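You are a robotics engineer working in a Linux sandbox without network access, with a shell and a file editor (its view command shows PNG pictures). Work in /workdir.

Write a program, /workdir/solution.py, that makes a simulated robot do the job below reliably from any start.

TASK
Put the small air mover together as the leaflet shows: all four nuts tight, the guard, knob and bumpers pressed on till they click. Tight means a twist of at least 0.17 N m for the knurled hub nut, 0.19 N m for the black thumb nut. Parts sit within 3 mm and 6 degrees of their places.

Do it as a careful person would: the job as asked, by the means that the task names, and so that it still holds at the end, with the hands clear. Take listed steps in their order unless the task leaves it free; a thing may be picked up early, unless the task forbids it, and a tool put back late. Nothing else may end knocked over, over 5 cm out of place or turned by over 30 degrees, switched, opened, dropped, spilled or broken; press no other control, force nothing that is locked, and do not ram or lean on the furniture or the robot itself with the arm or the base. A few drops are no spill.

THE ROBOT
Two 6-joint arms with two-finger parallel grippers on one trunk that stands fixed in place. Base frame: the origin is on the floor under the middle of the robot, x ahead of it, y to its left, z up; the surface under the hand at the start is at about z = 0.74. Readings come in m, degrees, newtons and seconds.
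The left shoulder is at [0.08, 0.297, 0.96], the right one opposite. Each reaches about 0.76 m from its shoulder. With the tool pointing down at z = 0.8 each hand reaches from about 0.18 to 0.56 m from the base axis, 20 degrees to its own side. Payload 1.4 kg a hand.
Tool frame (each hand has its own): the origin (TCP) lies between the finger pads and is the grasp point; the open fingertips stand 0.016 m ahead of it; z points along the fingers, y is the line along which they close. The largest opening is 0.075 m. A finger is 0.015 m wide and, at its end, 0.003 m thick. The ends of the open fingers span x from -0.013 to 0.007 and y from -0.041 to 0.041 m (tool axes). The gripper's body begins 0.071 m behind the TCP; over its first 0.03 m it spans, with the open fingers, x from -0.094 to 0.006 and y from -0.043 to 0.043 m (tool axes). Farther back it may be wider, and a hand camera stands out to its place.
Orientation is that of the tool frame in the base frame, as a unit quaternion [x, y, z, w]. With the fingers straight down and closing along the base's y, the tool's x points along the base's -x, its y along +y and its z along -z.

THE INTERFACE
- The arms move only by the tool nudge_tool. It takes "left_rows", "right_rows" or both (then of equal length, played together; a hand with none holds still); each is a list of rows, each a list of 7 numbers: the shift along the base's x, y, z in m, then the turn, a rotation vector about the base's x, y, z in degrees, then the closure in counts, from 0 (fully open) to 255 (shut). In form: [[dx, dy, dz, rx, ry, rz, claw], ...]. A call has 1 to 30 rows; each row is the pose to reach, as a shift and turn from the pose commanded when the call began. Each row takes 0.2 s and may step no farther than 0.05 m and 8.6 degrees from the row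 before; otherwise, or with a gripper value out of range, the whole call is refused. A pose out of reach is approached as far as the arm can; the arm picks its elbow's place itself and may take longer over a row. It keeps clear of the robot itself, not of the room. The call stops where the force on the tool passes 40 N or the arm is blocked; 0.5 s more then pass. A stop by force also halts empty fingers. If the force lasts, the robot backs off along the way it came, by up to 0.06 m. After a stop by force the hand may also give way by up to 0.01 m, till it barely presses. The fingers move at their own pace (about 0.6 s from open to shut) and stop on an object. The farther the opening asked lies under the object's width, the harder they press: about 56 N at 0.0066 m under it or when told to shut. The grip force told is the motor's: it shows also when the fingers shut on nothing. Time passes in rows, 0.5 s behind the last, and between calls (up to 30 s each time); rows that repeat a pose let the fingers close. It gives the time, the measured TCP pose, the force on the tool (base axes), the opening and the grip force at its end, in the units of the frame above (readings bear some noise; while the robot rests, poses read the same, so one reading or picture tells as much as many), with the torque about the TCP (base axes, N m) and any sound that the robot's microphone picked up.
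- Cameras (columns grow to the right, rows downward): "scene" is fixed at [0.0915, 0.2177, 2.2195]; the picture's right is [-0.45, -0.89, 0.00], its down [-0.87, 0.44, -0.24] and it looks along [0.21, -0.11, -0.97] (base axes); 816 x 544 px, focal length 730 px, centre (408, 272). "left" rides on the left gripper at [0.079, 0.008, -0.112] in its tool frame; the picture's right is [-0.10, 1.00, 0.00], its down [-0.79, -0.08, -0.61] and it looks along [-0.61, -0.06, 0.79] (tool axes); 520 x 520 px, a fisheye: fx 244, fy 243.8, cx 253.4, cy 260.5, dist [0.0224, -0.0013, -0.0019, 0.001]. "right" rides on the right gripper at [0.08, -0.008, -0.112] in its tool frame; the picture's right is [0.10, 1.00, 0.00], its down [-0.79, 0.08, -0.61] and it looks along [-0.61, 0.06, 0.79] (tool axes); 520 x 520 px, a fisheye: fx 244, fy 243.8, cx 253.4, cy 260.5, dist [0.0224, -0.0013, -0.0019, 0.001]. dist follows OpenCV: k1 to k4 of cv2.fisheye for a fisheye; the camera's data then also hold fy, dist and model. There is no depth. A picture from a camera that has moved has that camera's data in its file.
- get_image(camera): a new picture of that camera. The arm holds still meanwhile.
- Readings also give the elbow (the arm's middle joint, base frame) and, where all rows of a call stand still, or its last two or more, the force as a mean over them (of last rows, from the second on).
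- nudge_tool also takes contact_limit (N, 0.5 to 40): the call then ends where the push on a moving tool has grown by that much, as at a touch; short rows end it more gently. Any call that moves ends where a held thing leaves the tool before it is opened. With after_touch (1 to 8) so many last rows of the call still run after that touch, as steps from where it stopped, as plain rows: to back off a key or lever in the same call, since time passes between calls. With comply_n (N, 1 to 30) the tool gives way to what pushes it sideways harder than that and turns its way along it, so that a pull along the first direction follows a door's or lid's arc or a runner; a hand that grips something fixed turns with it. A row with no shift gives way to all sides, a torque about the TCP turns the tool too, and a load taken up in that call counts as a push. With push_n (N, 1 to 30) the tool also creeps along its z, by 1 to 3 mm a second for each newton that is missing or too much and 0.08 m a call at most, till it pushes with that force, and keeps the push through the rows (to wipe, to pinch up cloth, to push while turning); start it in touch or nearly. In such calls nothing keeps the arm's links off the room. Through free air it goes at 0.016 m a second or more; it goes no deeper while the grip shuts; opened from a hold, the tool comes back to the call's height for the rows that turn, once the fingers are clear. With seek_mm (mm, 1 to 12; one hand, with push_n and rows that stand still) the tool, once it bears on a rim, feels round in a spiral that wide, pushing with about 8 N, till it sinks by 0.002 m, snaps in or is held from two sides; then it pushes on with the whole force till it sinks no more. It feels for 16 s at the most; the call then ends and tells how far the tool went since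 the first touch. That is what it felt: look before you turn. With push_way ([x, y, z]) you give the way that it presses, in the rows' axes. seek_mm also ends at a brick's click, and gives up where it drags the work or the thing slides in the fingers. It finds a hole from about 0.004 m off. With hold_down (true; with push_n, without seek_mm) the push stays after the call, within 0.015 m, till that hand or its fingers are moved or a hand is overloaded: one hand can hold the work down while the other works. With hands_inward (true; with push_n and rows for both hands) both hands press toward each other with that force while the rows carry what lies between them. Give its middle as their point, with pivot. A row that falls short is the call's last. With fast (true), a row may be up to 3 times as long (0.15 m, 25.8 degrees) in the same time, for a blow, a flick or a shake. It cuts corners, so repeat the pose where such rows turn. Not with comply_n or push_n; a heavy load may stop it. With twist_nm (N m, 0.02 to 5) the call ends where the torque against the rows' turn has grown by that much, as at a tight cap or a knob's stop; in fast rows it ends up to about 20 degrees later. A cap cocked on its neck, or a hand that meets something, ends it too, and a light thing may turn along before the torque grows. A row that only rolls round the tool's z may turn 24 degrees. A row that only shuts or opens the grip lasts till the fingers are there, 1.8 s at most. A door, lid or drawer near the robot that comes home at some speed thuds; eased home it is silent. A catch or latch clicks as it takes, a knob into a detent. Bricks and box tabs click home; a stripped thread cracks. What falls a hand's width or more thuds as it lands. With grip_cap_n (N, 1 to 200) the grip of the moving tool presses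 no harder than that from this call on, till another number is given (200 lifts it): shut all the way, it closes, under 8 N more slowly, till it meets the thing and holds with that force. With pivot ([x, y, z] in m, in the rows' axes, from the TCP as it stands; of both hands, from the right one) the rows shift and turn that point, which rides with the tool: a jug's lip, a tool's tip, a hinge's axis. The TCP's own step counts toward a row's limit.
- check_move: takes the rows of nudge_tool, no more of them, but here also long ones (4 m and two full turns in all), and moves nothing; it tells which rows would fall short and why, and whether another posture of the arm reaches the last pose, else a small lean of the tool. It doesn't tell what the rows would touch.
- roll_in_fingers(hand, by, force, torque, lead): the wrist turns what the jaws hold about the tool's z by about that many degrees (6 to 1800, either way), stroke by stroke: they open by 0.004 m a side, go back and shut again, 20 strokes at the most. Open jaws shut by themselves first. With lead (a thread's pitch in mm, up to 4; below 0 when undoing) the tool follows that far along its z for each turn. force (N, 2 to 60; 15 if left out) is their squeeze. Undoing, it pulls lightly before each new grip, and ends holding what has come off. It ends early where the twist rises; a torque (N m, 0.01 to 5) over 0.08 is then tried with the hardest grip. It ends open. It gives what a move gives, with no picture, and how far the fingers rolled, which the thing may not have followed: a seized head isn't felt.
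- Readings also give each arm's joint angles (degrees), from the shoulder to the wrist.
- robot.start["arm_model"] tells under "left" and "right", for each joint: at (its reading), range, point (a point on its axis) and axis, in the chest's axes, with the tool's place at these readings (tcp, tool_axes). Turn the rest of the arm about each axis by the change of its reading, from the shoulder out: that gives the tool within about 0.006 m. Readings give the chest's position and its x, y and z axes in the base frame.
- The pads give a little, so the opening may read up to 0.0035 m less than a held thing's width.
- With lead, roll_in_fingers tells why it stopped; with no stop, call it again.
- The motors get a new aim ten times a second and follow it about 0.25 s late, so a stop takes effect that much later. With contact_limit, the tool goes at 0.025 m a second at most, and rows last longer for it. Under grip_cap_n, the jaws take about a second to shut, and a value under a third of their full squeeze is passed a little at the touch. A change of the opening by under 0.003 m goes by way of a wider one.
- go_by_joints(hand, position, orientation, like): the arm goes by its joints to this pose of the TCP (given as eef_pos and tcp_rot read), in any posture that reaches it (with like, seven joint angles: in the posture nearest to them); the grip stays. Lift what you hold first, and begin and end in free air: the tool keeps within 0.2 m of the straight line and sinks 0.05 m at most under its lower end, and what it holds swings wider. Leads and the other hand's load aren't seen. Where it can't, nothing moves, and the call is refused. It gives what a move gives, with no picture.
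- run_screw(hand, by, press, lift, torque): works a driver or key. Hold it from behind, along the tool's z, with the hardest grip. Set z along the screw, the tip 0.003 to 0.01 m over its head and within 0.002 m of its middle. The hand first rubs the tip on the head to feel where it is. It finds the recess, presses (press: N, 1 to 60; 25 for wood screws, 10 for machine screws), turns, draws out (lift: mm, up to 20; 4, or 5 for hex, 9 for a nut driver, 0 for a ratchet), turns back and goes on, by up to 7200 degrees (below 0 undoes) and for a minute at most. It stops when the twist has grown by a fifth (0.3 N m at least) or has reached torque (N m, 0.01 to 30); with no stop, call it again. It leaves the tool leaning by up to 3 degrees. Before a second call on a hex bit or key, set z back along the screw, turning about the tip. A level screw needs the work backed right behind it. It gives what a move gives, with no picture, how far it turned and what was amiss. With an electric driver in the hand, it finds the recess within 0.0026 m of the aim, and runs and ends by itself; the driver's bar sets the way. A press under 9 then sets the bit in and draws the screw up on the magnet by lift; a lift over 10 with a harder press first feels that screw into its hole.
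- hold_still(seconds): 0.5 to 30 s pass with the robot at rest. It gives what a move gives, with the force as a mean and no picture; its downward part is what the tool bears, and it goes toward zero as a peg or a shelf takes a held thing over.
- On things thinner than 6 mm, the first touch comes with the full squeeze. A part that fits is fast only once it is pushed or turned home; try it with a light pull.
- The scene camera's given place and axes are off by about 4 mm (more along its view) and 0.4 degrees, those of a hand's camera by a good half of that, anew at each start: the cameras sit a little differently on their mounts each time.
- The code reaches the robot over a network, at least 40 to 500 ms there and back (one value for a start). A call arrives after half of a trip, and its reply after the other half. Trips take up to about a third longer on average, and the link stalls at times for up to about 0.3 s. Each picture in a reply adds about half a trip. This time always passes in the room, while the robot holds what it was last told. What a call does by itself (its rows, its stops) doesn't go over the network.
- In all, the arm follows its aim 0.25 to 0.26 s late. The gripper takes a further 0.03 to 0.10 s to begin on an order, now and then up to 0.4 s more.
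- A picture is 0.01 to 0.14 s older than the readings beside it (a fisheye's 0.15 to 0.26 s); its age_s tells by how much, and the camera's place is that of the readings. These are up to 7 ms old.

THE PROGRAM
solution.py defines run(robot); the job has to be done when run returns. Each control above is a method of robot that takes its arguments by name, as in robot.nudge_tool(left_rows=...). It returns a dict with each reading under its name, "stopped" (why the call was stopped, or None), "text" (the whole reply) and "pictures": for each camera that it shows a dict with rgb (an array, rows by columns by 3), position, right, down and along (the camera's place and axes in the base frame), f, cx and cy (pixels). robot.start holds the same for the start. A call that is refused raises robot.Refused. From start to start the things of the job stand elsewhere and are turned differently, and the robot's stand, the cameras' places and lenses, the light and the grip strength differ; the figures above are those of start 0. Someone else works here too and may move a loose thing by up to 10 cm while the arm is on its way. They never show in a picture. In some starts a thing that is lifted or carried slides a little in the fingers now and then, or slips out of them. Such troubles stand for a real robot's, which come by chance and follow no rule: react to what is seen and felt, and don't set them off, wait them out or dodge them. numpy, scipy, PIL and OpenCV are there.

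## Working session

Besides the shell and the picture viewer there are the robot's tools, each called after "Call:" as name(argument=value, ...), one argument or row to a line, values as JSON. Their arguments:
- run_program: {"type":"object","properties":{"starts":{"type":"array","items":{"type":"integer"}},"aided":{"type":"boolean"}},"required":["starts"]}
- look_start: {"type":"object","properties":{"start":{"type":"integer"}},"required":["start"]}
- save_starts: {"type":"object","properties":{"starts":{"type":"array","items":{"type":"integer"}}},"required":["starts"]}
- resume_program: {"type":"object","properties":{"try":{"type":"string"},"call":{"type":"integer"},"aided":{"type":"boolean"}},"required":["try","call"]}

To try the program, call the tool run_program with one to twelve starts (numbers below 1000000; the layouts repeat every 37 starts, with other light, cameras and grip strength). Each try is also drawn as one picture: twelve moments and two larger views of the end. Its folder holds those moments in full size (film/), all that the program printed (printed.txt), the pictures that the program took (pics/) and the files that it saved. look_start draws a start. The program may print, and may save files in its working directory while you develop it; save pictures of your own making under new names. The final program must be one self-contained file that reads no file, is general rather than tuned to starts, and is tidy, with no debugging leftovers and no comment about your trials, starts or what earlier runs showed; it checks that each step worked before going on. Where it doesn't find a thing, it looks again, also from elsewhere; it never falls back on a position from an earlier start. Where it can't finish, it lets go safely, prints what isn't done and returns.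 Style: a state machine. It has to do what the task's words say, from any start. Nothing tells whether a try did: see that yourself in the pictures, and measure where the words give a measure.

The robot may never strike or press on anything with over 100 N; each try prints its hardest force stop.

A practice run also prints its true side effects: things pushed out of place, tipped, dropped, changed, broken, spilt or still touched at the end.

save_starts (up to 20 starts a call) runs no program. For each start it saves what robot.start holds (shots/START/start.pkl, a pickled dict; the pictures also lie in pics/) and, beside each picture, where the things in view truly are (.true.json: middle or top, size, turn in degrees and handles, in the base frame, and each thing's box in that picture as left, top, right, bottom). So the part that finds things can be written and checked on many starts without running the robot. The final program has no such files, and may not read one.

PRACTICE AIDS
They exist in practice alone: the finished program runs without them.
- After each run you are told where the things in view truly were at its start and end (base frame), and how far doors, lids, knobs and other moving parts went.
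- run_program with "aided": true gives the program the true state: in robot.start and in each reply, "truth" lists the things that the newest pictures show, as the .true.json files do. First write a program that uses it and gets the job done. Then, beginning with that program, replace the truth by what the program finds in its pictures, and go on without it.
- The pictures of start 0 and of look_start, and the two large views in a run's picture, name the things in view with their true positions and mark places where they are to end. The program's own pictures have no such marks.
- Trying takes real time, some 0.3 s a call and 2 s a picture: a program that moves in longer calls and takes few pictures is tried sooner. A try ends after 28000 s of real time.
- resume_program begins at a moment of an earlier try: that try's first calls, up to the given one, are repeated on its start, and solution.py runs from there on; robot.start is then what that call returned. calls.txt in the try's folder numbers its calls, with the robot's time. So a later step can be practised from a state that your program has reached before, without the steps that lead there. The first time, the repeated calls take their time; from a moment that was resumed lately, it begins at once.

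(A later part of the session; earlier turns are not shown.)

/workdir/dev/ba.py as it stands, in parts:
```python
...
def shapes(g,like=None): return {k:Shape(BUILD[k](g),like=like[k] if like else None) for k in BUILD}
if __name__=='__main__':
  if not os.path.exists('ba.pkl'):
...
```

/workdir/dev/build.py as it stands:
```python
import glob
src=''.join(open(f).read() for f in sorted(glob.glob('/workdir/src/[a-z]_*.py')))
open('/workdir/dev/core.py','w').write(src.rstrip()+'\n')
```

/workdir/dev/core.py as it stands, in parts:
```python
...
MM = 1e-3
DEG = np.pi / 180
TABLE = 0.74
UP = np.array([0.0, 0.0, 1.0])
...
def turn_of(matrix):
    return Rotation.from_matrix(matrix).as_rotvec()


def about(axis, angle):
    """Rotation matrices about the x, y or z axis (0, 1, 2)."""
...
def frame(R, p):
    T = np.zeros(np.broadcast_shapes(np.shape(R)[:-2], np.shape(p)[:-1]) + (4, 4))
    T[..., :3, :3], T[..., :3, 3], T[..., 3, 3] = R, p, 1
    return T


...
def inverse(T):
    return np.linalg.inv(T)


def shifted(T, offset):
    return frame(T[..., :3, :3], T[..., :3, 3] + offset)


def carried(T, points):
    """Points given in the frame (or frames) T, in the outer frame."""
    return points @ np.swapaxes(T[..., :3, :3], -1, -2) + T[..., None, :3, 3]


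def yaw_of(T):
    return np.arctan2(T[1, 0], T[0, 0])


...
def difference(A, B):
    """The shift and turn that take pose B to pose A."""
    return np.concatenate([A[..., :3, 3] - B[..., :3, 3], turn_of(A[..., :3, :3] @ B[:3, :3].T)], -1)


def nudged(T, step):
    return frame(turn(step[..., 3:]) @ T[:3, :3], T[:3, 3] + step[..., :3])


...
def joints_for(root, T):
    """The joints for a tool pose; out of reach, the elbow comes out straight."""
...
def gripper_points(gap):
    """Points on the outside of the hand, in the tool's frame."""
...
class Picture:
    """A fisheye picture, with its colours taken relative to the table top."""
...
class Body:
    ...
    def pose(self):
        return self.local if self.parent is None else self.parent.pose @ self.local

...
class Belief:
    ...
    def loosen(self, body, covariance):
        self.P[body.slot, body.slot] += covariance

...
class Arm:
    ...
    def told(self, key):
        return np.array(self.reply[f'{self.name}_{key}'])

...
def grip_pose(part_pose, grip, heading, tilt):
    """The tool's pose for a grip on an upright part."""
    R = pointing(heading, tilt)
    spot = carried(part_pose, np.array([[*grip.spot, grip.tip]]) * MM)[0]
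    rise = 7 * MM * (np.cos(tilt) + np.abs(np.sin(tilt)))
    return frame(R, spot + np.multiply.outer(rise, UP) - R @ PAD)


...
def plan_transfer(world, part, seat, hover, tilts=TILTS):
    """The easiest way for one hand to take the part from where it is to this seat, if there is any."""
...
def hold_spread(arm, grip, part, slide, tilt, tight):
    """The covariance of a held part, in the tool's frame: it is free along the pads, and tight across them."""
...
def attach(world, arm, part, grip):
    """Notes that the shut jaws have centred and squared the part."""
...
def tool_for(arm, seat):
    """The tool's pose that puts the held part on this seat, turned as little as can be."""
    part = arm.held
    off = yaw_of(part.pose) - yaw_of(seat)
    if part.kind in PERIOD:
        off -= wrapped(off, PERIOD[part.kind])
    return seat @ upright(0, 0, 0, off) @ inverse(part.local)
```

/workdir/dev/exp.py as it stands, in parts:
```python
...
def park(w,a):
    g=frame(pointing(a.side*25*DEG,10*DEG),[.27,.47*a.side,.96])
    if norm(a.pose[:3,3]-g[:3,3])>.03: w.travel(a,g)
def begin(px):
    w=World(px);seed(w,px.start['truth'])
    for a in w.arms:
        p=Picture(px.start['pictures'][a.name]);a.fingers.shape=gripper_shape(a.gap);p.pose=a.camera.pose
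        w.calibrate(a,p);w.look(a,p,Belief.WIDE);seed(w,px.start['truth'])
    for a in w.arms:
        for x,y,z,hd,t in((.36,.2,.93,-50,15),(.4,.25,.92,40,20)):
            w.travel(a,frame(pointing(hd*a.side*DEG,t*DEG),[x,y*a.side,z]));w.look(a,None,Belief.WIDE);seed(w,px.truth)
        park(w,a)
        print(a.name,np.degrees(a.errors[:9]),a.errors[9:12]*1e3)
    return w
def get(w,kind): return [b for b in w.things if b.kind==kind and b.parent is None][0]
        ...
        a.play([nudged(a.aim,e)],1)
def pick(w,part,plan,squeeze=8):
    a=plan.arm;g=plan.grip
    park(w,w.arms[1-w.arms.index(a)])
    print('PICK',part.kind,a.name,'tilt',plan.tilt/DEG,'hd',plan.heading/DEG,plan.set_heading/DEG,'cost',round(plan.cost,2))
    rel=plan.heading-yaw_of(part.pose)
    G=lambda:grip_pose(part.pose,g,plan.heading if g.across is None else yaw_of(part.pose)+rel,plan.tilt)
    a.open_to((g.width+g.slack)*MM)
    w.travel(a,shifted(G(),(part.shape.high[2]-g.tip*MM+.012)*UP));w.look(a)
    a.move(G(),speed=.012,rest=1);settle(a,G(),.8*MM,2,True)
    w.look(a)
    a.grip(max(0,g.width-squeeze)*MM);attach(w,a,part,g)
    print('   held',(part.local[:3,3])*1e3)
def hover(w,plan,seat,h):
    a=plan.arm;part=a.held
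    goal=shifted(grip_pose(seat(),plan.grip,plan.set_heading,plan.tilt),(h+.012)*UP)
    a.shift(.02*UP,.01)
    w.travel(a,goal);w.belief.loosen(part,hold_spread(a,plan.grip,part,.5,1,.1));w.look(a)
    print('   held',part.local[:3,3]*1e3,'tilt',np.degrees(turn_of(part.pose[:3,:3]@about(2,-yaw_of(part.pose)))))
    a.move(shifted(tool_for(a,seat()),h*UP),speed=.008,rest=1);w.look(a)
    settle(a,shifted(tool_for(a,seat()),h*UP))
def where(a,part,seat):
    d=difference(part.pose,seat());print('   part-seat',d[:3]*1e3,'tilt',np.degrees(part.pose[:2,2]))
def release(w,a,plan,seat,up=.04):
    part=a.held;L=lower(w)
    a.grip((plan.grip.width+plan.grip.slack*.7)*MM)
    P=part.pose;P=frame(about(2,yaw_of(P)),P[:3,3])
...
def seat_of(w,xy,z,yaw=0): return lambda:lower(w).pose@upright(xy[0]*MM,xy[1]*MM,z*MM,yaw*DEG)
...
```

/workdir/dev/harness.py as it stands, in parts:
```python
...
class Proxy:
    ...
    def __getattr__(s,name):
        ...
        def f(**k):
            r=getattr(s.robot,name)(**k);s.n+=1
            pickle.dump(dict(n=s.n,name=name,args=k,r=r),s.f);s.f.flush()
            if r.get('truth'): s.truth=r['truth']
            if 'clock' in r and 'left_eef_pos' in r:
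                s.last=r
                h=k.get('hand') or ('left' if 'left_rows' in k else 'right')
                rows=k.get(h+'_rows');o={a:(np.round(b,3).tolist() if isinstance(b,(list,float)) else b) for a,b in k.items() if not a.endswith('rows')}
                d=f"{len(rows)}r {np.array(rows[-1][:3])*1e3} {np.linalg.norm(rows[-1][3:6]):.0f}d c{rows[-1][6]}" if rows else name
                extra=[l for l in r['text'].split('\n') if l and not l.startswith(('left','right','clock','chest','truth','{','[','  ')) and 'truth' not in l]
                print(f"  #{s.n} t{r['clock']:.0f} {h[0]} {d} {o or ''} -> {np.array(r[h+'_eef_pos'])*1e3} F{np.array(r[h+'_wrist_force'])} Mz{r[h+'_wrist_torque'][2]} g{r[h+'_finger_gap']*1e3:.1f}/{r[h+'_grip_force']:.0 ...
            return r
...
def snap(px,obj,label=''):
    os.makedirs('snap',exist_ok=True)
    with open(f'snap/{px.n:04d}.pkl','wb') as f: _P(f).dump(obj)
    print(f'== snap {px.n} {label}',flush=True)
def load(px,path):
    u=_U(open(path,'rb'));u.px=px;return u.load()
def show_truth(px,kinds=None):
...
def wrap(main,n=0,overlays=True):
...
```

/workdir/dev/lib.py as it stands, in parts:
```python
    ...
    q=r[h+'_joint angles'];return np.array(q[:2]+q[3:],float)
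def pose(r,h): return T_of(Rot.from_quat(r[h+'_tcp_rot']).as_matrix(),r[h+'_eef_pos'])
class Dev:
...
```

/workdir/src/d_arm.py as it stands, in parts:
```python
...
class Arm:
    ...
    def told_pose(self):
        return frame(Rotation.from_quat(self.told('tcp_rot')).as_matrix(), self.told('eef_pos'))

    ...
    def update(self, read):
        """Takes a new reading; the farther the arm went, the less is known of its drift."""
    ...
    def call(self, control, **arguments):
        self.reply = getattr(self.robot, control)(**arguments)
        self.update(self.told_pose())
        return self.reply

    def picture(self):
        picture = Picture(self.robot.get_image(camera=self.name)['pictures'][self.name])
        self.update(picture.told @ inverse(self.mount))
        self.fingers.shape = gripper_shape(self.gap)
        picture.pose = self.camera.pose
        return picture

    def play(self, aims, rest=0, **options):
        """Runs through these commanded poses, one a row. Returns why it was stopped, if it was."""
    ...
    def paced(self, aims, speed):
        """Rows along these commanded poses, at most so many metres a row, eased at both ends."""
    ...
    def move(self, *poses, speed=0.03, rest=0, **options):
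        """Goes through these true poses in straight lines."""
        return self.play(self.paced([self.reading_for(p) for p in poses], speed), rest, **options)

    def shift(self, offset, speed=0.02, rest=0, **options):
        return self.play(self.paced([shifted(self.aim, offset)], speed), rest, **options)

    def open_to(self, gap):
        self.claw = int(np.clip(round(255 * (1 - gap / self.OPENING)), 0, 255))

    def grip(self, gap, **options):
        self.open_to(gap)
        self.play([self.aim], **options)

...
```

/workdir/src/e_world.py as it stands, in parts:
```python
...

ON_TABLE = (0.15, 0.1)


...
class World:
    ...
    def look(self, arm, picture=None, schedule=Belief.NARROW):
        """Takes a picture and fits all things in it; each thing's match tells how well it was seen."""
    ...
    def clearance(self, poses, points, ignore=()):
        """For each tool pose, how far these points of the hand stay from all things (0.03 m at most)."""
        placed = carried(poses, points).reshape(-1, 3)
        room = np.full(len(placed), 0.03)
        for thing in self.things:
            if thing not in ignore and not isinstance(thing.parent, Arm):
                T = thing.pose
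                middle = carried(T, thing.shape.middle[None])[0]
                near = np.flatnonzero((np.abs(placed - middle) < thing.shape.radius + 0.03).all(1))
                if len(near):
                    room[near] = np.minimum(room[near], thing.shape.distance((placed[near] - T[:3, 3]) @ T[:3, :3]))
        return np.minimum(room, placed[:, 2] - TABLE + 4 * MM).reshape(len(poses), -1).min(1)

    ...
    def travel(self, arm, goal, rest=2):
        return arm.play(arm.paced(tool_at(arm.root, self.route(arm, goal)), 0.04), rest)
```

```bash
cd /workdir/runs/008_start1; cut -c1-330 out.txt | head -190; head -5 calls.txt
```

```text
  #0 look l fin0.84/36 low0.82/638
  #0 look r fin0.74/33 low0.70/680
  #1 t7 l 11r [ 64.68  50.27 -71.9 ] 50d c0.0  -> [357.6 205.4 929.3] F[-0.4 -0.7  1.9] Mz0.06 g74.8/0  
  #2 look l fin0.85/38 low0.79/522
  #3 t13 l 16r [ 40.72  47.3  -10.57] 90d c0.0  -> [397.1 250.2 917.1] F[-3.6  1.2 -0.5] Mz0.01 g74.8/0  
  #4 look l fin0.85/38 low0.65/50
  #5 t16 l 10r [-123.63  208.14   43.09] 18d c0.0  -> [277.2 461.4 958.9] F[ 2.2  0.6 -1.2] Mz0.05 g74.8/0  
left [ 0.07 -0.7  -0.11 -4.06  0.84 -0.61 -0.02 -0.01 -0.08] [-18.08  -2.63  -3.5 ]
  #6 t19 r 11r [ 80.74 235.15 -33.42] 53d c0.0  -> [ 355.7 -198.6  933.3] F[0.9 0.  2. ] Mz-0.04 g75.1/0  
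  #7 look r fin0.81/38 low0.73/765 hub0.47/50
  #8 t24 r 16r [ 42.96 -50.21 -10.11] 90d c0.0  -> [ 397.2 -245.4  922.3] F[-2.4  0.   0.3] Mz0.01 g75.1/0  
  #9 look r fin0.83/38 low0.79/318 hub0.53/48
  #10 t27 r 10r [-130.15 -228.65   40.25] 17d c0.0  -> [ 271.1 -477.8  961.7] F[ 2.  -1.9  0.4] Mz-0.07 g75.1/0  
right [ 0.3   0.02  0.62  0.96 -1.47  0.44  0.08  0.22  0.63] [8.75 2.53 1.35]
== snap 10 begin
PICK mount right tilt 10.0 hd 59.99999999999999 20.0 cost 6.11
  #11 t33 r 22r [  31.34  583.32 -178.27] 85d c139.0  -> [300.7 108.  786.7] F[-0.3 -0.7  1.6] Mz0.05 g34.7/0  
  #12 look r fin0.83/38 low0.72/168 mou0.83/50 mou0.85/51 bum0.78/27
  #13 t35 r 4r [  0.25   2.34 -17.44] 1d c139.0  -> [301.4 109.1 768.8] F[0.3 0.2 2.8] Mz0.04 g34.7/0  
   off [ 0.23  0.49 -2.13] [-0.12  0.18 -0.69]
  #14 t36 r 2r [ 0.23  0.49 -2.13] 1d c139.0  -> [302.5 110.5 765.9] F[-3.9 -5.4  1.7] Mz0.02 g34.7/0  
   off [-0.81 -0.89  0.84] [-0.1   0.03 -0.02]
  #15 t37 r 2r [-0.81 -0.89  0.84] 0d c139.0  -> [301.5 109.  765.5] F[1.5 2.9 0.8] Mz0.04 g34.7/0  
  #16 look r fin0.79/38 low0.68/137 mou0.71/51 mou0.83/36 bum0.73/28
  #17 t39 r 1r [0. 0. 0.] 0d c214.0  -> [301.  109.2 765.3] F[-3.6 -4.3  1.2] Mz0.04 g18.6/56  
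   held [ 1.12  0.   17.73]
  #18 t40 r 4r [ 0.  0. 20.] 0d c214.0  -> [300.8 108.8 780.8] F[ 0.3  1.3 -2.7] Mz0.04 g18.6/56  
  #19 t43 r 11r [ 147.01 -159.     28.74] 39d c214.0  -> [447.1 -49.  817. ] F[-0.5 -1.   2.2] Mz0.03 g18.6/56  
  #20 look r fin0.76/38 low0.79/488 mou*0.56/38 kno0.56/8
   held [ 0.21 -0.03 17.23] tilt [ 0.55 -0.53 -0.  ]
  #21 t46 r 5r [ -1.8    0.26 -17.86] 1d c214.0  -> [445.1 -49.7 798.3] F[-3.5 -2.5  1.2] Mz0.01 g18.6/56  
  #22 look r fin0.77/38 low0.79/436 mou*0.58/38
   off [0.67 0.67 0.  ] [-0.26  0.46  0.  ]
  #23 t47 r 2r [0.67 0.67 0.  ] 1d c214.0  -> [448.6 -47.3 797.7] F[-5.7 -4.3  0.5] Mz0.01 g18.6/56  
   off [-2.85 -1.79  0.  ] [-0.19  0.44 -0.21]
  #24 t48 r 2r [-2.85 -1.79  0.  ] 1d c214.0  -> [443.5 -50.  794.3] F[ 4.3  2.2 -0.9] Mz0.0 g18.6/56  
   off [2.34 0.88 0.  ] [ 0.28 -0.42 -0.09]
  #25 t50 r 2r [2.34 0.88 0.  ] 1d c214.0  -> [445.  -50.2 795. ] F[-2.4 -0.7 -1. ] Mz0.02 g18.6/56  
  #26 t51 r 4r [ 0.    0.   -4.56] 0d c214.0  -> [445.2 -50.3 793. ] F[-3.4 -2.4  0.6] Mz0.06 g18.6/56  
   part-seat [-0.81 -1.18 26.53] tilt [0.27 0.13]
  #27 t52 r 5r [ 0.    0.   -8.53] 0d c214.0  -> [446.3 -49.2 785.9] F[ 0.2 -0.6  1.8] Mz0.01 g18.6/56  
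   part-seat [ 0.19 -0.08 19.32] tilt [-0.04  0.06]
  #28 t54 r 6r [  0.     0.   -11.32] 0d c214.0  -> [445.8 -49.4 774.1] F[ 0.2 -0.4  2.3] Mz0.07 g18.6/56  
   part-seat [-0.66 -0.32  7.42] tilt [0.23 0.09]
  #29 t56 r 5r [ 0.    0.   -7.42] 0d c214.0  -> [446.7 -49.  767.2] F[-0.5 -0.9  3.1] Mz0.08 g18.6/56  
   part-seat [0.07 0.07 0.44] tilt [0.25 0.08]
  #30 t57 r 4r [ 0.    0.   -3.44] 0d c214.0  -> [446.1 -48.8 766.5] F[0.4 1.4 8.7] Mz0.03 g18.6/56  
   part-seat [-0.54  0.25 -0.26] tilt [0.25 0.08]
  #31 look r fin0.76/38 low0.75/348 mou*0.59/29
   part-seat [0.52 0.05 1.03] tilt [-0.16 -0.01]
  #32 t59 r 1r [0. 0. 0.] 0d c154.0  -> [446.2 -48.7 765.6] F[-0.4 -0.8  7.9] Mz0.01 g29.6/0  
  #33 t61 r 7r [ 0.  0. 40.] 0d c154.0  -> [446.  -49.7 797. ] F[ 1.   0.  -2.7] Mz0.02 g29.6/0  
  #34 look r fin0.79/38 low0.77/427 mou0.78/40
   part-seat [0.8  0.26 0.95] tilt [ 0.03 -0.47]
  TRUTH lower [408.89 -54.28 740.  ] yaw -89 ; mount [ 0.46 42.11  7.  ] yaw-27 tilt0
== snap 34 mount
  #35 t66 r 17r [-176.69 -425.95  161.04] 45d c154.0  -> [ 270.  -477.8  962.1] F[ 2.9 -1.5  1.3] Mz-0.04 g29.6/0  
PICK mount left tilt 10.0 hd 0.0 -50.0 cost 6.12
  #36 t69 l 10r [  -9.11 -168.5  -177.42] 25d c139.0  -> [265.5 290.5 782.4] F[-0.1  0.4  2.8] Mz-0.05 g34.7/0  
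  #37 look l fin0.85/38 low0.77/227 mou0.82/50 upp0.55/25 bum0.87/18
  #38 t71 l 4r [ -0.    -1.5  -23.53] 0d c139.0  -> [260.8 288.8 762.2] F[ 6.7  1.6 15.3] Mz-0.12 g34.7/0  
   off [ 6.15  1.09 -1.89] [ 0.43 -1.54  0.41]
  #39 t72 l 2r [ 6.15  1.09 -1.89] 2d c139.0  -> [260.3 289.3 761.3] F[ 6.2  0.5 18. ] Mz-0.06 g34.7/0  
   off [ 6.66  0.64 -0.83] [ 0.09 -2.    0.37]
  #40 t73 l 2r [ 6.66  0.64 -0.83] 2d c139.0  -> [259.1 290.3 761.3] F[10.4  0.6 19.8] Mz-0.09 g34.7/0  
  #41 look l fin0.83/37 low0.77/164 mou0.79/50 bum0.87/7
  #42 t75 l 1r [0. 0. 0.] 0d c214.0  -> [259.2 290.5 761.3] F[ 7.6  0.8 23.3] Mz-0.05 g18.6/56  
   held [-4.33 -0.   22.87]
  #43 t77 l 4r [ 0.  0. 20.] 0d c214.0  -> [280.8 289.9 775.1] F[-0.3 -0.3 -2.3] Mz-0.02 g18.6/56  
  #44 t80 l 13r [ 108.95 -296.66   26.16] 51d c214.0  -> [389.   -5.7 805.6] F[-0.1  1.4  2.6] Mz-0.01 g18.6/56  
  #45 look l fin0.79/38 low0.62/490 mou0.85/7 mou*0.78/38 mot0.50/193 hub0.55/31
   held [-4.02 -0.   23.  ] tilt [ 0.55 -0.08 -0.  ]
  #46 t82 l 3r [-3.57  2.93 -2.46] 1d c214.0  -> [383.3   0.7 798.6] F[ 4.8 -5.5 -1. ] Mz0.01 g18.6/56  
  #47 look l fin0.85/38 low0.76/404 mou*0.78/38 hub0.40/7
   off [ 3.02 -2.46  0.  ] [-1.58 -0.63  0.01]
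  #48 t84 l 2r [ 3.02 -2.46  0.  ] 2d c214.0  -> [386.3  -2.2 798.7] F[ 4.7 -5.3 -0.1] Mz-0.02 g18.6/56  
   off [-0.65  0.15  0.  ] [ 0.15  0.14 -0.02]
  #49 t85 l 2r [-0.65  0.15  0.  ] 0d c214.0  -> [386.6  -2.1 798.7] F[ 2.1 -2.5 -1.6] Mz0.01 g18.6/56  
   off [-0.95  0.04  0.  ] [ 0.15  0.14 -0.02]
  #50 t86 l 2r [-0.95  0.04  0.  ] 0d c214.0  -> [387.   -3.8 799.1] F[-2.3  2.2 -1. ] Mz-0.01 g18.6/56  
  #51 t105 l 2r [0. 0. 0.] 0d c214.0 {'push_n': 8, 'seek_mm': 4, 'push_way': [0, 0, -1]} -> [385.   -3.8 770.3] F[-4.9  4.5  8. ] Mz0.07 g18.6/55  the left tool went since the first touch: [-0.0002, -0.0004, 0.0]
   part-seat [-0.7  -1.91 -0.96] tilt [-0.48 -0.34]
  #52 look l fin0.84/38 low0.70/380 mou*0.66/29
   part-seat [ 0.31 -0.79  0.75] tilt [-0.31 -0.84]
  #53 t107 l 1r [0. 0. 0.] 0d c154.0  -> [384.7  -6.7 767. ] F[0.5 0.1 1.5] Mz0.0 g29.7/0  
  #54 t109 l 7r [ 0.  0. 40.] 0d c154.0  -> [385.9  -6.5 801.7] F[ 1.2 -0.1 -2.4] Mz-0.02 g29.7/0  
  #55 look l fin0.85/38 low0.72/437 mou0.84/24
   part-seat [ 1.31 -2.78 -2.3 ] tilt [0.02 0.25]
  TRUTH lower [408.89 -54.28 740.  ] yaw -89 ; mount [ 0.46 42.11  7.  ] yaw-27 tilt0 ; mount [-34.66 -21.29   7.  ] yaw-105 tilt0
== snap 55 mount
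  #56 t115 l 18r [-109.47  463.26  154.87] 75d c154.0  -> [274.5 456.4 959.3] F[2.7 1.9 0.6] Mz0.05 g29.7/0  
PICK mount right tilt 10.0 hd 50.0 40.0 cost 6.16
  #57 t120 r 22r [  77.51  579.55 -174.19] 75d c139.0  -> [346.1 104.5 790.3] F[0.2 0.5 1.4] Mz0.06 g33.7/0  
  #58 look r fin0.82/38 low0.66/218 mou0.81/34 mou0.82/28 mou0.84/50 upp0.07/37 nut0.72/51
  #59 t122 r 4r [  0.92   0.7  -21.32] 0d c139.0  -> [347.1 104.9 769.1] F[-0.5 -0.6  2.2] Mz0.06 g33.7/0  
   off [ 0.93 -0.39 -2.56] [ 0.03  0.13 -0.52]
  #60 t123 r 2r [ 0.93 -0.39 -2.56] 1d c139.0  -> [348.  104.  765.9] F[-3.3 -3.8  2.5] Mz0.03 g33.7/0  
   off [0.07 0.53 0.61] [ 0.15  0.04 -0.11]
  #61 t124 r 2r [0.07 0.53 0.61] 0d c139.0  -> [348.4 104.8 766.7] F[-4.1 -5.3  0.9] Mz0.01 g33.7/0  
  #62 look r fin0.80/38 low0.68/172 mou0.79/9 mou0.80/40 mou0.78/50 nut0.74/51
  #63 t127 r 1r [0. 0. 0.] 0d c214.0  -> [348.5 104.9 766.5] F[1.8 0.7 1.4] Mz0.06 g18.7/56  
   held [ 2.75  0.   19.49]
  #64 t128 r 4r [ 0.  0. 20.] 0d c214.0  -> [348.9 104.3 780.6] F[-0.1  1.  -3.6] Mz0.02 g18.7/56  
  #65 t131 r 10r [  36.33 -191.74   26.39] 9d c214.0  -> [384.7 -89.1 810.4] F[ 3.8  2.4 -0.3] Mz-0.06 g18.7/56  
  #66 look r fin0.82/38 low0.68/609 mou0.80/21 mou0.83/42 mou*0.51/38 upp0.00/34 nut0.59/22 nut0.36/20
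   held [ 2.43  0.   19.67] tilt [-0.54  0.14  0.  ]
  #67 t133 r 4r [ -0.06   0.21 -11.62] 1d c214.0  -> [385.7 -88.5 801.7] F[0.5 0.  3. ] Mz0.0 g18.7/56  
  #68 look r fin0.84/38 low0.67/596 mou0.81/21 mou0.83/42 mou*0.57/39 upp0.00/33
   off [-0.45  1.52  0.  ] [-0.2   0.61 -0.  ]
  #69 t135 r 2r [-0.45  1.52  0.  ] 1d c214.0  -> [386.8 -85.7 800.5] F[-3.7 -2.3  1.4] Mz0.03 g18.7/56  
   off [-1.8  -1.32  0.  ] [-0.17  0.72 -0.33]
  #70 t136 r 2r [-1.8  -1.32  0.  ] 1d c214.0  -> [385.1 -88.  800.4] F[-4.8 -2.3  1.1] Mz0.05 g18.7/56  
   off [-0.09  0.95  0.  ] [ 0.23 -0.12 -0.17]
  #71 t137 r 2r [-0.09  0.95  0.  ] 0d c214.0  -> [384.4 -87.3 800.3] F[-0.4 -0.8  0.6] Mz-0.01 g18.7/56  
  #72 t138 r 2r [2. 1. 0.] 0d c214.0  -> [387.3 -85.6 800.4] F[-4.3 -3.3  0.8] Mz0.03 g18.7/56  
   part-seat [ 2.23  1.41 31.36] tilt [0.19 0.18]
  #73 t158 r 2r [0. 0. 0.] 0d c214.0 {'push_n': 8, 'seek_mm': 4, 'push_way': [0, 0, -1]} -> [384.9 -86.3 768.4] F[-3.3 -1.  10.3] Mz0.01 g18.7/56  the right tool went since the first touch: [-0.0003, 0.0003, -0.0001]
   part-seat [-0.58  0.53 -0.42] tilt [0.53 0.17]
  #74 look r fin0.80/37 low0.63/557 mou0.81/19 mou0.80/30 mou*0.61/30 upp0.00/14
   part-seat [0.02 0.38 0.55] tilt [0.32 0.11]
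  #75 t160 r 1r [0. 0. 0.] 0d c154.0  -> [383.8 -86.2 765.5] F[ 0.9 -0.1  3.3] Mz0.03 g29.7/0  
  #76 t162 r 7r [ 0.  0. 40.] 0d c154.0  -> [383.5 -85.9 801.8] F[-0.3  0.9 -2.2] Mz-0.04 g29.7/0  
  #77 look r fin0.82/38 low0.66/603 mou0.82/31 mou0.80/38 mou0.78/32 upp0.00/38 kno0.51/9 nut0.49/25 nut0.35/10
   part-seat [-0.1   0.59 -0.02] tilt [-0.03 -0.15]
  TRUTH lower [408.89 -54.28 740.  ] yaw -89 ; mount [ 0.46 42.11  7.  ] yaw-27 tilt0 ; mount [-35.66 -21.27   7.  ] yaw-105 tilt0 ; mount [ 37.35 -21.54   7.  ] yaw-92 tilt0
== snap 77 mount
PICK motor right tilt 0.0 hd -20.0 30.55012869539368 cost 1.97
  #78 t167 r 15r [ -83.66 -227.2    26.39] 59d c182.0  -> [ 299.  -312.6  831.6] F[-2.6 -0.1  0.4] Mz0.02 g21.6/0  
  #79 look r fin0.84/38 low0.69/618 mou0.81/41 mou0.80/43 mou0.78/24 mot0.75/147 imp0.60/33 upp0.12/19
  #80 t169 r 6r [ -1.04  -0.3  -40.41] 1d c182.0  -> [ 298.5 -312.5  791.1] F[ 0.2 -0.3  0.8] Mz0.04 g21.6/0  
   off [ 0.73 -1.25  0.42] [-1.08  0.13 -0.63]
  #81 t170 r 2r [ 0.73 -1.25  0.42] 1d c182.0  -> [ 299.7 -313.4  790.9] F[-3.5  0.1  1.5] Mz0.04 g21.6/0  
   off [-0.47 -0.28  0.55] [ 0.1   0.05 -0.08]
  #82 look r fin0.85/38 low0.70/419 mou0.77/45 mou0.85/19 mou0.82/11 mot0.65/154 imp0.53/7
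  #83 t172 r 1r [0. 0. 0.] 0d c255.0  -> [ 299.9 -313.6  791.1] F[ 1.8 -1.3  0.2] Mz0.07 g7.4/56  
   held [ 0.65 -0.   50.21]
  #84 t173 r 4r [ 0.  0. 20.] 0d c255.0  -> [ 301.5 -314.   807.2] F[-0.1 -0.1 -6.6] Mz0.04 g7.4/56  
  #85 t177 r 14r [105.47 265.95  33.9 ] 51d c255.0  -> [406.5 -46.7 845.1] F[-0.5 -0.6 -2.9] Mz-0.05 g7.4/56  
  #86 look r fin0.76/38 low0.74/576 mou0.76/6 mou0.66/36 mou0.78/29 mot*0.61/153 upp0.02/206 nut0.59/19
   held [ 1.21 -0.09 49.14] tilt [ 0.43 -0.84 -0.  ]
  #87 t180 r 5r [  1.98  -0.54 -17.23] 1d c255.0  -> [409.8 -48.3 827. ] F[-0.6  0.6 -1.8] Mz-0.05 g7.4/56  
  #88 look r fin0.80/37 low0.75/534 mou0.68/33 mou0.75/26 mot*0.59/148 upp0.00/184 nut0.13/6
   off [-2.46 -1.05  0.  ] [-0.43  0.51  0.13]
  #89 t182 r 2r [-2.46 -1.05  0.  ] 1d c255.0  -> [408.3 -48.  826.4] F[5.1 4.2 1.2] Mz-0.02 g7.4/56  
   off [-1.08 -1.31  0.  ] [-0.51  0.46 -0.02]
  #90 t183 r 2r [-1.08 -1.31  0.  ] 1d c255.0  -> [406.7 -49.6 825.8] F[-4.1 -3.2 -2.5] Mz-0.05 g7.4/56  
   off [0.45 0.28 0.  ] [-0.01 -0.12 -0.15]
  #91 t184 r 2r [0.45 0.28 0.  ] 0d c255.0  -> [407.3 -48.9 825.4] F[-6.4 -4.6 -3.3] Mz-0.01 g7.4/56  
   part-seat [ 0.04  0.42 13.73] tilt [0.19 0.08]
  #92 t202 r 2r [0. 0. 0.] 0d c255.0 {'push_n': 8, 'seek_mm': 4, 'push_way': [0, 0, -1]} -> [405.2 -49.9 812.2] F[-5.5 -3.   4.2] Mz0.0 g7.4/56  the right tool went since the first touch: [-0.0005, 0.0002, -0.0004]
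   part-seat [-1.96 -0.91  0.57] tilt [-0.07  0.2 ]
  #93 look r fin0.77/38 low0.73/544 mou0.67/12 mou0.58/14 mot*0.53/124 upp0.00/128
   part-seat [-1.08 -0.76  1.9 ] tilt [-0.35  0.09]
  #94 t204 r 1r [0. 0. 0.] 0d c196.0  -> [402.7 -51.  810.7] F[0.9 0.6 1.3] Mz0.02 g17.6/0  
  #95 t206 r 8r [ 0.  0. 50.] 0d c196.0  -> [401.2 -51.6 856.2] F[ 0.2 -0.4 -2.4] Mz0.0 g17.6/0  
  #96 look r fin0.83/37 low0.75/594 mou0.68/10 mou0.58/8 mot0.62/103 upp0.02/172 nut0.41/42
   part-seat [-1.17 -0.59  3.03] tilt [0.53 0.67]
  TRUTH lower [408.89 -54.28 740.  ] yaw -89 ; motor [ 0.9 -0.2 21. ] yaw-0 tilt0
== snap 96 motor
PICK impeller right tilt 0.0 hd -10.0 40.0 cost 5.96
  #97 t210 r 12r [ 118.16 -270.99  -60.96] 41d c121.0  -> [ 517.1 -323.2  799. ] F[3.1 0.2 0.4] Mz0.05 g39.7/0  
  #98 look r fin0.82/38 low0.76/155 mou0.80/6 imp0.78/185
  #99 t213 r 6r [  0.4   -0.35 -36.22] 0d c121.0  -> [ 518.1 -323.   763.9] F[ 0.3 -0.2  1. ] Mz0.04 g39.7/0  
   off [3.19 0.55 0.3 ] [-0.42 -0.55 -0.46]
  #100 t214 r 2r [3.19 0.55 0.3 ] 1d c121.0  -> [ 522.7 -320.9  762.5] F[ 2.4 -0.2 -0.3] Mz0.04 g39.7/0  
   off [-1.34 -1.55  1.96] [-0.23 -0.01 -0.35]
  #101 t215 r 2r [-1.34 -1.55  1.96] 0d c121.0  -> [ 518.5 -322.   761.2] F[ 8.2 -1.1 -2.5] Mz0.05 g39.7/0  
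  #102 look r fin0.79/38 low0.68/89 imp0.59/175
  #103 t217 r 1r [0. 0. 0.] 0d c195.0  -> [ 518.6 -322.2  761.2] F[ 8.1 -0.9  0.5] Mz0.05 g25.1/55  
   held [-3.35 -0.   19.57]
  #104 t218 r 4r [ 0.  0. 20.] 0d c195.0  -> [ 520.5 -321.5  779.7] F[ 0.8 -0.5 -4.1] Mz0.04 g25.1/56  
  #105 t222 r 13r [-118.16  272.88   78.49] 51d c195.0  -> [401.2 -47.9 865. ] F[-0.5 -0.3 -0.7] Mz-0.09 g25.1/56  
  #106 look r fin0.70/38 low0.70/450 imp*0.72/173 upp0.01/110
   held [-3.59 -0.03 19.62] tilt [-0.02  0.36  0.  ]
  #107 t224 r 4r [ -1.11  -2.6  -14.59] 1d c195.0  -> [401.5 -51.4 850.9] F[-0.3 -0.3  1.9] Mz-0.07 g25.1/56  
  #108 look r fin0.70/38 low0.70/459 imp*0.71/171 upp0.00/89 nut0.51/16
   off [ 2.2  -1.53  0.  ] [ 0.19 -0.37 -0.  ]
  #109 t226 r 2r [ 2.2  -1.53  0.  ] 0d c195.0  -> [403.  -53.6 849.8] F[-4.  -2.  -0.2] Mz-0.06 g25.1/56  
   off [0.6  0.56 0.  ] [ 0.19 -0.36 -0.03]
  #110 t227 r 2r [0.6  0.56 0.  ] 0d c195.0  -> [402.9 -53.5 847.5] F[-1.6 -1.5 -1.2] Mz-0.02 g25.1/55  
   off [0.7  0.51 0.  ] [ 0.15 -0.25 -0.17]
  #111 t228 r 2r [0.7  0.51 0.  ] 0d c195.0  -> [403.8 -53.5 846.6] F[ 5.6  4.3 -0.7] Mz0.0 g25.1/55  
   part-seat [ 0.13 -0.53 38.02] tilt [0.24 0.01]
  #112 t248 r 2r [0. 0. 0.] 0d c195.0 {'push_n': 8, 'seek_mm': 4, 'push_way': [0, 0, -1]} -> [403.4 -52.9 809.1] F[-3.  -0.9  8.7] Mz0.05 g25.1/56  the right tool went since the first touch: [-0.0003, 0.0002, 0.0]
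   part-seat [-0.38 -0.27  0.42] tilt [ 0.46 -0.2 ]
  #113 look r fin0.71/38 low0.71/475 mot0.20/19 imp*0.74/163 upp0.00/56 kno0.46/7
   part-seat [-0.51 -0.09  1.61] tilt [ 0.41 -0.27]
  #114 t250 r 1r [0. 0. 0.] 0d c135.0  -> [403.3 -52.8 808.3] F[1.8 2.3 8.1] Mz0.07 g35.6/0  
  #115 t252 r 8r [ 0.  0. 50.] 0d c135.0  -> [405.3 -52.7 849.2] F[ 0.4  0.7 -2.2] Mz-0.04 g35.2/0  
  #116 look r fin0.79/36 low0.73/548 mot0.30/14 imp0.80/171 upp0.01/101 nut0.53/50
1 7.3 s nudge_tool
2 7.5 s get_image
3 12.6 s nudge_tool
4 12.7 s get_image
5 15.8 s nudge_tool
```

```bash
cd /workdir/dev; cat > t11.py <<'E'
from exp import *
def readlog(p):
    f=open(p,'rb');L=[]
    while True:
        try: L.append(pickle.load(f))
        except EOFError: return L
if __name__=='__main__':
  L=readlog(sys.argv[1])
  def P(r,h): return frame(Rotation.from_quat(r[h+'_tcp_rot']).as_matrix(),r[h+'_eef_pos'])
  for h,s in(('right',-1),('left',1)):
    root=np.array([.06,.3*s,.96]);aim=P(L[0]['r'],h);q0=joints_for(root,aim);ok=True
    for i,e in enumerate(L[1:],1):
        rows=e['args'].get(h+'_rows')
        if not rows: continue
        if 'push_n' in e['args']: break
        c0=joints_for(root,aim)
        aim=nudged(aim,np.array(rows[-1][:6])*np.repeat([1,DEG],3));R=P(e['r'],h)
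        if i+1<len(L) and L[i+1]['name']=='get_image': R2=Picture(L[i+1]['r']['pictures'][h]).told@inverse(inverse(P(L[0]['r'],h))@Picture(L[0]['r']['pictures'][h]).told)
        else: R2=R
        c=joints_for(root,aim);q=joints_for(root,R)
        print(e['n'],h[0],'dcmd',(c-c0)/DEG,'dq',(q-q0)/DEG,'lag',(c-q)/DEG,'late',(R2-R)[:3,3]*1e3);q0=q
E
python t11.py ../runs/008_start1/log.pkl | sed 's/  */ /g'
```

```text
6 r dcmd [ 45.25 -0.07 6.88 -21.95 9.08 3.84] dq [ 45.2 -0.25 6.81 -21.44 8.76 3.42] lag [ 0.04 0.18 0.07 -0.52 0.32 0.42] late [-0. -0.14 0.05]
8 r dcmd [ -8.66 4.67 -2.78 -2.07 -22.02 -78.76] dq [ -8.35 4.56 -2.44 -2.34 -21.29 -77.65] lag [-0.27 0.3 -0.27 -0.24 -0.41 -0.69] late [ 0.17 -0.1 0.2 ]
10 r dcmd [-50.15 -10.36 1.59 12.12 17.67 62.92] dq [-50.39 -9.62 1.05 11.68 16.81 61.57] lag [-0.02 -0.44 0.27 0.2 0.45 0.66] late [0. 0. 0.]
11 r dcmd [ 99.09 53.86 -36.81 -17.58 -2.59 -13.72] dq [ 99.08 53.34 -36.99 -16.76 -1.68 -12.43] lag [-0.01 0.09 0.45 -0.62 -0.47 -0.63] late [ 0.13 -0.4 -0.13]
13 r dcmd [-0.13 1.58 1.29 -3.5 0.71 -0.02] dq [-0.07 1.14 2.24 -4.28 0.18 -0.01] lag [-0.07 0.53 -0.5 0.15 0.06 -0.64] late [0. 0. 0.]
14 r dcmd [-0.04 0.5 -0.45 0.11 -0.05 -0.65] dq [-0.08 0.79 -0.81 0.11 -0. -0.59] lag [-0.03 0.24 -0.14 0.16 0.01 -0.71] late [0. 0. 0.]
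15 r dcmd [ 0.04 -0.27 0.31 0.06 -0.04 -0.05] dq [-0. -0.13 0.34 0.05 -0.01 -0.15] lag [ 0.01 0.09 -0.17 0.17 -0.02 -0.61] late [ 0.02 -0.22 -0.07]
17 r dcmd [0. 0. 0. 0. 0. 0.] dq [ 0.06 -0. 0.05 -0.05 -0.01 -0.06] lag [-0.05 0.1 -0.22 0.22 -0.01 -0.55] late [0. 0. 0.]
18 r dcmd [ 0. -1.94 -1.2 3.14 0. 0. ] dq [-0.01 -1.38 -1.18 2.81 0.01 0.01] lag [-0.04 -0.46 -0.24 0.54 -0.02 -0.56] late [0. 0. 0.]
19 r dcmd [-27.09 -5.54 3.35 2.47 -2.08 -11.96] dq [-27.11 -6.08 2.58 3.84 -1.68 -12.13] lag [-0.03 0.08 0.53 -0.83 -0.42 -0.38] late [ 0.14 -0.22 0.15]
21 r dcmd [ 0.12 2.13 0.39 -1.57 0.15 0.29] dq [ 0.05 1.78 1.24 -2.3 0.04 0.07] lag [ 0.04 0.43 -0.32 -0.1 -0.32 -0.16] late [-0.06 0. 0.08]
23 r dcmd [ 0.02 0.74 -1.37 1.17 0.02 -0.02] dq [ 0.07 1.08 -1.87 0.83 -0.11 0.05] lag [-0.01 0.08 0.18 0.24 -0.19 -0.23] late [0. 0. 0.]
24 r dcmd [-0.03 -0.32 0.59 0.2 0.04 -0.18] dq [ 0.03 -0.07 0.96 0.1 0. -0.16] lag [-0.07 -0.17 -0.19 0.34 -0.15 -0.25] late [0. 0. 0.]
25 r dcmd [-0.07 0.07 -0.12 -0.45 0.01 -0.02] dq [-0.13 -0.05 -0.08 -0.13 0.03 0.01] lag [-0.01 -0.05 -0.22 0.01 -0.17 -0.29] late [0. 0. 0.]
26 r dcmd [ 0. 0.41 0.35 -0.76 0. 0. ] dq [-0.02 0.21 0.1 -0.31 0. 0.02] lag [ 0.01 0.15 0.02 -0.44 -0.17 -0.31] late [0. 0. 0.]
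27 r dcmd [ 0. 0.8 0.6 -1.4 0. 0. ] dq [ 0.09 0.69 0.44 -1.45 -0.14 -0.08] lag [-0.07 0.25 0.18 -0.38 -0.03 -0.23] late [0. 0. 0.]
28 r dcmd [ 0. 1.12 0.68 -1.8 0. 0. ] dq [-0.02 1.24 0.58 -1.6 0.09 0.01] lag [-0.06 0.14 0.28 -0.58 -0.12 -0.25] late [0. 0. 0.]
29 r dcmd [ 0. 0.77 0.38 -1.15 0. 0. ] dq [-0.02 0.93 -0.05 -0.88 0. 0.02] lag [-0.04 -0.01 0.71 -0.85 -0.12 -0.26] late [0. 0. 0.]
30 r dcmd [ 0. 0.37 0.16 -0.52 0. 0. ] dq [ 0.06 -0.02 0.21 -0.19 -0.01 -0.06] lag [-0.1 0.37 0.65 -1.19 -0.11 -0.2 ] late [ 0.31 -0.31 0.12]
32 r dcmd [0. 0. 0. 0. 0. 0.] dq [-0.03 -0.02 0.28 -0.41 0.05 -0.2 ] lag [-0.07 0.4 0.37 -0.78 -0.16 -0. ] late [0. 0. 0.]
33 r dcmd [ 0. -3.88 -2.55 6.43 0. 0. ] dq [-0.09 -2.94 -2.18 5.39 -0.02 -0.04] lag [ 0.02 -0.54 0.01 0.26 -0.14 0.04] late [0.41 0.02 0.14]
35 r dcmd [-71.98 -50.15 34.22 15.48 4.06 26.72] dq [-72.19 -50.5 34.04 15.57 3.77 26.59] lag [ 0.24 -0.19 0.19 0.17 0.15 0.16] late [0. 0. 0.]
57 r dcmd [ 94.14 58.4 -46.62 -13.22 -3.29 -18.96] dq [ 94.44 57.82 -46.25 -12.99 -2.77 -18.39] lag [-0.06 0.38 -0.18 -0.07 -0.38 -0.4 ] late [ 0.22 -0.22 0.14]
59 r dcmd [-0.17 2.11 0.99 -3.13 0.39 -0.03] dq [-0.04 2.11 0.95 -3.01 -0.1 -0.06] lag [-0.19 0.38 -0.14 -0.19 0.11 -0.37] late [0. 0. 0.]
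60 r dcmd [-0.16 0.34 -0.05 -0.25 0.04 -0.38] dq [-0.15 0.42 -0.06 -0.2 -0.06 -0.25] lag [-0.2 0.31 -0.14 -0.23 0.21 -0.5 ] late [0. 0. 0.]
61 r dcmd [-0.01 -0.05 -0.04 -0.02 0.1 -0.12] dq [-0.04 -0.08 -0.02 -0.12 0.14 -0.09] lag [-0.18 0.34 -0.16 -0.13 0.16 -0.53] late [-0.11 -0.11 0.11]
63 r dcmd [0. 0. 0. 0. 0. 0.] dq [-0. 0.06 -0.06 0.01 0. 0. ] lag [-0.18 0.28 -0.09 -0.14 0.16 -0.53] late [0. 0. 0.]
64 r dcmd [ 0. -1.75 -1.35 3.11 0. 0. ] dq [-0.1 -1.2 -1.03 2.33 0.08 0.09] lag [-0.08 -0.27 -0.41 0.63 0.09 -0.62] late [0. 0. 0.]
65 r dcmd [-21.02 -25.61 39.76 -13.55 1.84 11.51] dq [-21.13 -25.68 39.14 -12.34 1.4 10.4 ] lag [ 0.03 -0.2 0.2 -0.58 0.52 0.48] late [ 0.02 -0. -0.41]
67 r dcmd [ 0.05 1.61 0.37 -1.61 -0.22 -0.63] dq [-0. 1.1 0.47 -1.68 -0.04 -0.11] lag [ 0.08 0.31 0.1 -0.51 0.34 -0.04] late [-0.26 -0.09 -0.08]
69 r dcmd [ 0.15 0.57 -0.97 1.02 0.13 -0.18] dq [ 0.29 0.5 -0.52 -0.09 -0.05 0.08] lag [-0.06 0.38 -0.35 0.6 0.52 -0.29] late [0. 0. 0.]
70 r dcmd [-0.14 0.13 -0.22 0.78 0.21 -0.24] dq [-0.2 0.25 -0.41 1.1 0.12 0.03] lag [ 0. 0.27 -0.17 0.28 0.61 -0.56] late [0. 0. 0.]
71 r dcmd [ 0.06 -0.1 0.18 -0.31 0.08 -0.25] dq [ 0.08 -0.05 0.12 -0.11 0.08 -0.3 ] lag [-0.01 0.22 -0.12 0.08 0.61 -0.51] late [0. 0. 0.]
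72 r dcmd [-0.03 0.41 -0.71 0.3 0.01 0.03] dq [-0.01 0.52 -0.92 0.29 -0.03 0.01] lag [-0.04 0.11 0.1 0.09 0.64 -0.48] late [0. 0. 0.]
1 l dcmd [ 10.34 0.97 14.14 -23.63 -8.55 -58.59] dq [ 10.29 0.96 13.88 -23.02 -8.12 -58.05] lag [ 0.06 0.01 0.26 -0.62 -0.43 -0.54] late [-0.51 -0.26 0.34]
3 l dcmd [ 7.55 4.69 -3.43 -1.46 23.17 79.7 ] dq [ 7.48 4.81 -3.22 -1.57 22.27 78.62] lag [ 0.13 -0.1 0.05 -0.5 0.47 0.54] late [0.03 0.64 0.43]
5 l dcmd [ 46.03 -11.2 3.68 10.8 -16.87 -58.81] dq [ 46.07 -10.96 3.75 9.81 -15.89 -57.59] lag [ 0.09 -0.34 -0.01 0.49 -0.51 -0.69] late [0. 0. 0.]
36 l dcmd [-37.94 6.14 39.49 -45.74 2.14 12.74] dq [-37.85 6.08 39.45 -45.1 1.19 11.53] lag [-0.01 -0.29 0.02 -0.14 0.45 0.52] late [0.16 0.18 0.55]
38 l dcmd [-0.53 5.61 1.17 -6.5 0.22 0.3 ] dq [-0.5 4.95 1.01 -4.59 0.11 0.49] lag [-0.04 0.37 0.18 -2.06 0.56 0.33] late [0. 0. 0.]
39 l dcmd [ 0.02 0.26 0.16 -1.94 0.52 0.34] dq [-0.12 0.5 -0.3 0.26 0.33 0.1 ] lag [ 0.09 0.13 0.63 -4.27 0.74 0.57] late [0. 0. 0.]
40 l dcmd [ 0.13 -0.2 0.47 -2.26 0.19 0.22] dq [ 0. -0.37 0.51 -0.35 0.35 0.1 ] lag [ 0.22 0.3 0.59 -6.18 0.58 0.69] late [0.07 0.3 0.44]
42 l dcmd [0. 0. 0. 0. 0. 0.] dq [ 0.15 0.01 -0.02 0. -0.12 -0.03] lag [ 0.07 0.29 0.61 -6.18 0.7 0.72] late [0. 0. 0.]
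43 l dcmd [ 0. -4.68 -1.16 5.85 0. 0. ] dq [-0.01 -3.94 -0.48 -1.09 0.1 0.14] lag [ 0.08 -0.45 -0.07 0.76 0.6 0.58] late [0. 0. 0.]
44 l dcmd [-40.91 41.8 -76.78 38.78 -2.36 -9.66] dq [-40.87 41.33 -77.41 40.1 -1.62 -8.76] lag [ 0.04 0.02 0.55 -0.56 -0.14 -0.32] late [-0.5 -0.09 0.29]
46 l dcmd [ 0.11 -1.33 3.04 -2.04 -0.3 0.37] dq [ 0.08 -1.04 3.66 -2.12 0.07 0.06] lag [ 0.07 -0.27 -0.07 -0.49 -0.51 -0. ] late [-0.55 -0.31 0.63]
48 l dcmd [ 0.29 -0.68 1.14 -1.99 -0.76 -0.21] dq [ 0.28 -0.8 1.32 -2.21 -0.78 -0.01] lag [ 0.09 -0.14 -0.25 -0.26 -0.49 -0.21] late [0. 0. 0.]
49 l dcmd [-0.05 0.07 -0.12 0.25 0.02 0.03] dq [ 0.03 0.04 -0.07 0.03 -0. -0.03] lag [ 0.01 -0.1 -0.3 -0.04 -0.47 -0.15] late [0. 0. 0.]
50 l dcmd [-0.08 0.04 -0.05 0.22 0.02 0.06] dq [-0.16 0.08 -0.26 -0.04 0.08 0. ] lag [ 0.08 -0.15 -0.09 0.21 -0.52 -0.09] late [0. 0. 0.]
```

```bash
cd /workdir/src; python - <<'E'
import re
s=open('e_world.py').read()
s=s.replace("""        return np.minimum(room, placed[:, 2] - TABLE + 4 * MM).reshape(len(poses), -1).min(1)""",
"""        x, _, z = placed.T
        stand = np.maximum(x - STAND_FRONT, z - STAND_TOP)
        return np.minimum.reduce([room, z - TABLE + 8 * MM, stand]).reshape(len(poses), -1).min(1)""")
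s=s.replace("ON_TABLE = (0.15, 0.1)\n","STAND_FRONT, STAND_TOP = 0.175, 0.905\n")
open('e_world.py','w').write(s)
s=open('d_arm.py').read()
s=s.replace("""    def open_to(self, gap):""","""    def steer(self, pose, speed=0.008, rest=1, **options):
        \"\"\"Makes up the shift that is missing to this true pose; small turns would only upset the wrist.\"\"\"
        return self.shift(pose[:3, 3] - self.pose[:3, 3], speed, rest, **options)

    def open_to(self, gap):""")
open('d_arm.py','w').write(s)
E
cd ../dev; python build.py; python - <<'E'
from t11 import *
L=readlog('../runs/008_start1/log.pkl')
class R: pass
w=load(R(),'../runs/008_start1/snap/0116.pkl');a=w.arms[0]
for n in(38,40):
    a.reply=L[n]['r'];a.update(a.told_pose());p=carried(a.pose,gripper_points(.035));print(p[np.argsort(p[:,0])[:3]]*1e3,a.camera.place*1e3)
E
python - <<'E'
s=open('/workdir/dev/exp.py').read()
a=s.index('def pick(');b=s.index('def where(')
s=s[:a]+'''def pick(w,part,plan,squeeze=8):
    a=plan.arm;g=plan.grip
    park(w,w.arms[1-w.arms.index(a)])
    print('PICK',part.kind,a.name,'tilt',plan.tilt/DEG,'hd',plan.heading/DEG,plan.set_heading/DEG,'cost',round(plan.cost,2),g)
    rel=plan.heading-yaw_of(part.pose)
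    G=lambda:grip_pose(part.pose,g,plan.heading if g.across is None else yaw_of(part.pose)+rel,plan.tilt)
    a.open_to((g.width+g.slack)*MM);over=part.shape.high[2]-g.tip*MM
    w.travel(a,shifted(G(),(over+.02)*UP));w.look(a)
    a.move(shifted(G(),(over+.002)*UP),speed=.012);a.steer(G());print('   off',difference(G(),a.pose)[:3]*1e3)
    w.look(a)
    a.grip(max(0,g.width-squeeze)*MM);attach(w,a,part,g)
    print('   held',(part.local[:3,3])*1e3)
def hover(w,plan,seat,h,lift=.02):
    a=plan.arm;part=a.held
    goal=shifted(grip_pose(seat(),plan.grip,plan.set_heading,plan.tilt),(h+.02)*UP)
    a.shift(lift*UP,.01)
    w.travel(a,goal);w.belief.loosen(part,hold_spread(a,plan.grip,part,.5,1,.1));w.look(a)
    print('   held',part.local[:3,3]*1e3,'tilt',np.degrees(turn_of(part.pose[:3,:3]@about(2,-yaw_of(part.pose)))))
    a.move(shifted(tool_for(a,seat()),(h+.008)*UP),speed=.008)
    a.steer(shifted(tool_for(a,seat()),h*UP),rest=2);w.look(a);where(a,part,seat)
def down(a,seat,z,**k):
    d=shifted(tool_for(a,seat()),z*UP)[:3,3]-a.pose[:3,3]
    first=shifted(a.aim,[d[0],d[1],-.002])
    r=a.play([first]+a.paced([first,shifted(a.aim,d)],.006)[1:],1,**k);where(a,a.held,seat);return r
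'''+s[b:]
open('/workdir/dev/exp.py','w').write(s)
E
cat > /workdir/solution.py <<'E'
import sys;sys.path.insert(0,'/workdir/dev')
from exp import *
def main(px):
    w=load(px,'/workdir/runs/008_start1/snap/0116.pkl')
    part=get(w,'hub nut');seat=seat_of(w,O,71.7)
    plan=plan_transfer(w,part,seat(),.035,[0.]);a=plan.arm
    pick(w,part,plan);hover(w,plan,seat,.016)
    down(a,seat,.006);w.look(a);where(a,part,seat);snap(px,(w,plan),'nut on shaft')
    for k in range(4):
        r=a.call('roll_in_fingers',hand=a.name,by=360,force=15,torque=.2,lead=1.25);a.aim=a.read
        print([ (k,v) for k,v in r.items() if not k.startswith(('left_','right_','chest','truth','text','pict'))])
        a.picture();show_truth(px,['hub nut','impeller','motor'])
        if r['stopped']: break
run=wrap(main,116)
E
```

```text
[[149.52 271.78 877.09]
 [149.63 290.78 877.  ]
 [149.75 309.78 876.92]] [170.06 299.08 864.18]
[[148.36 271.54 876.36]
 [148.41 290.54 876.5 ]
 [148.46 309.53 876.63]] [168.76 299.05 863.69]
```

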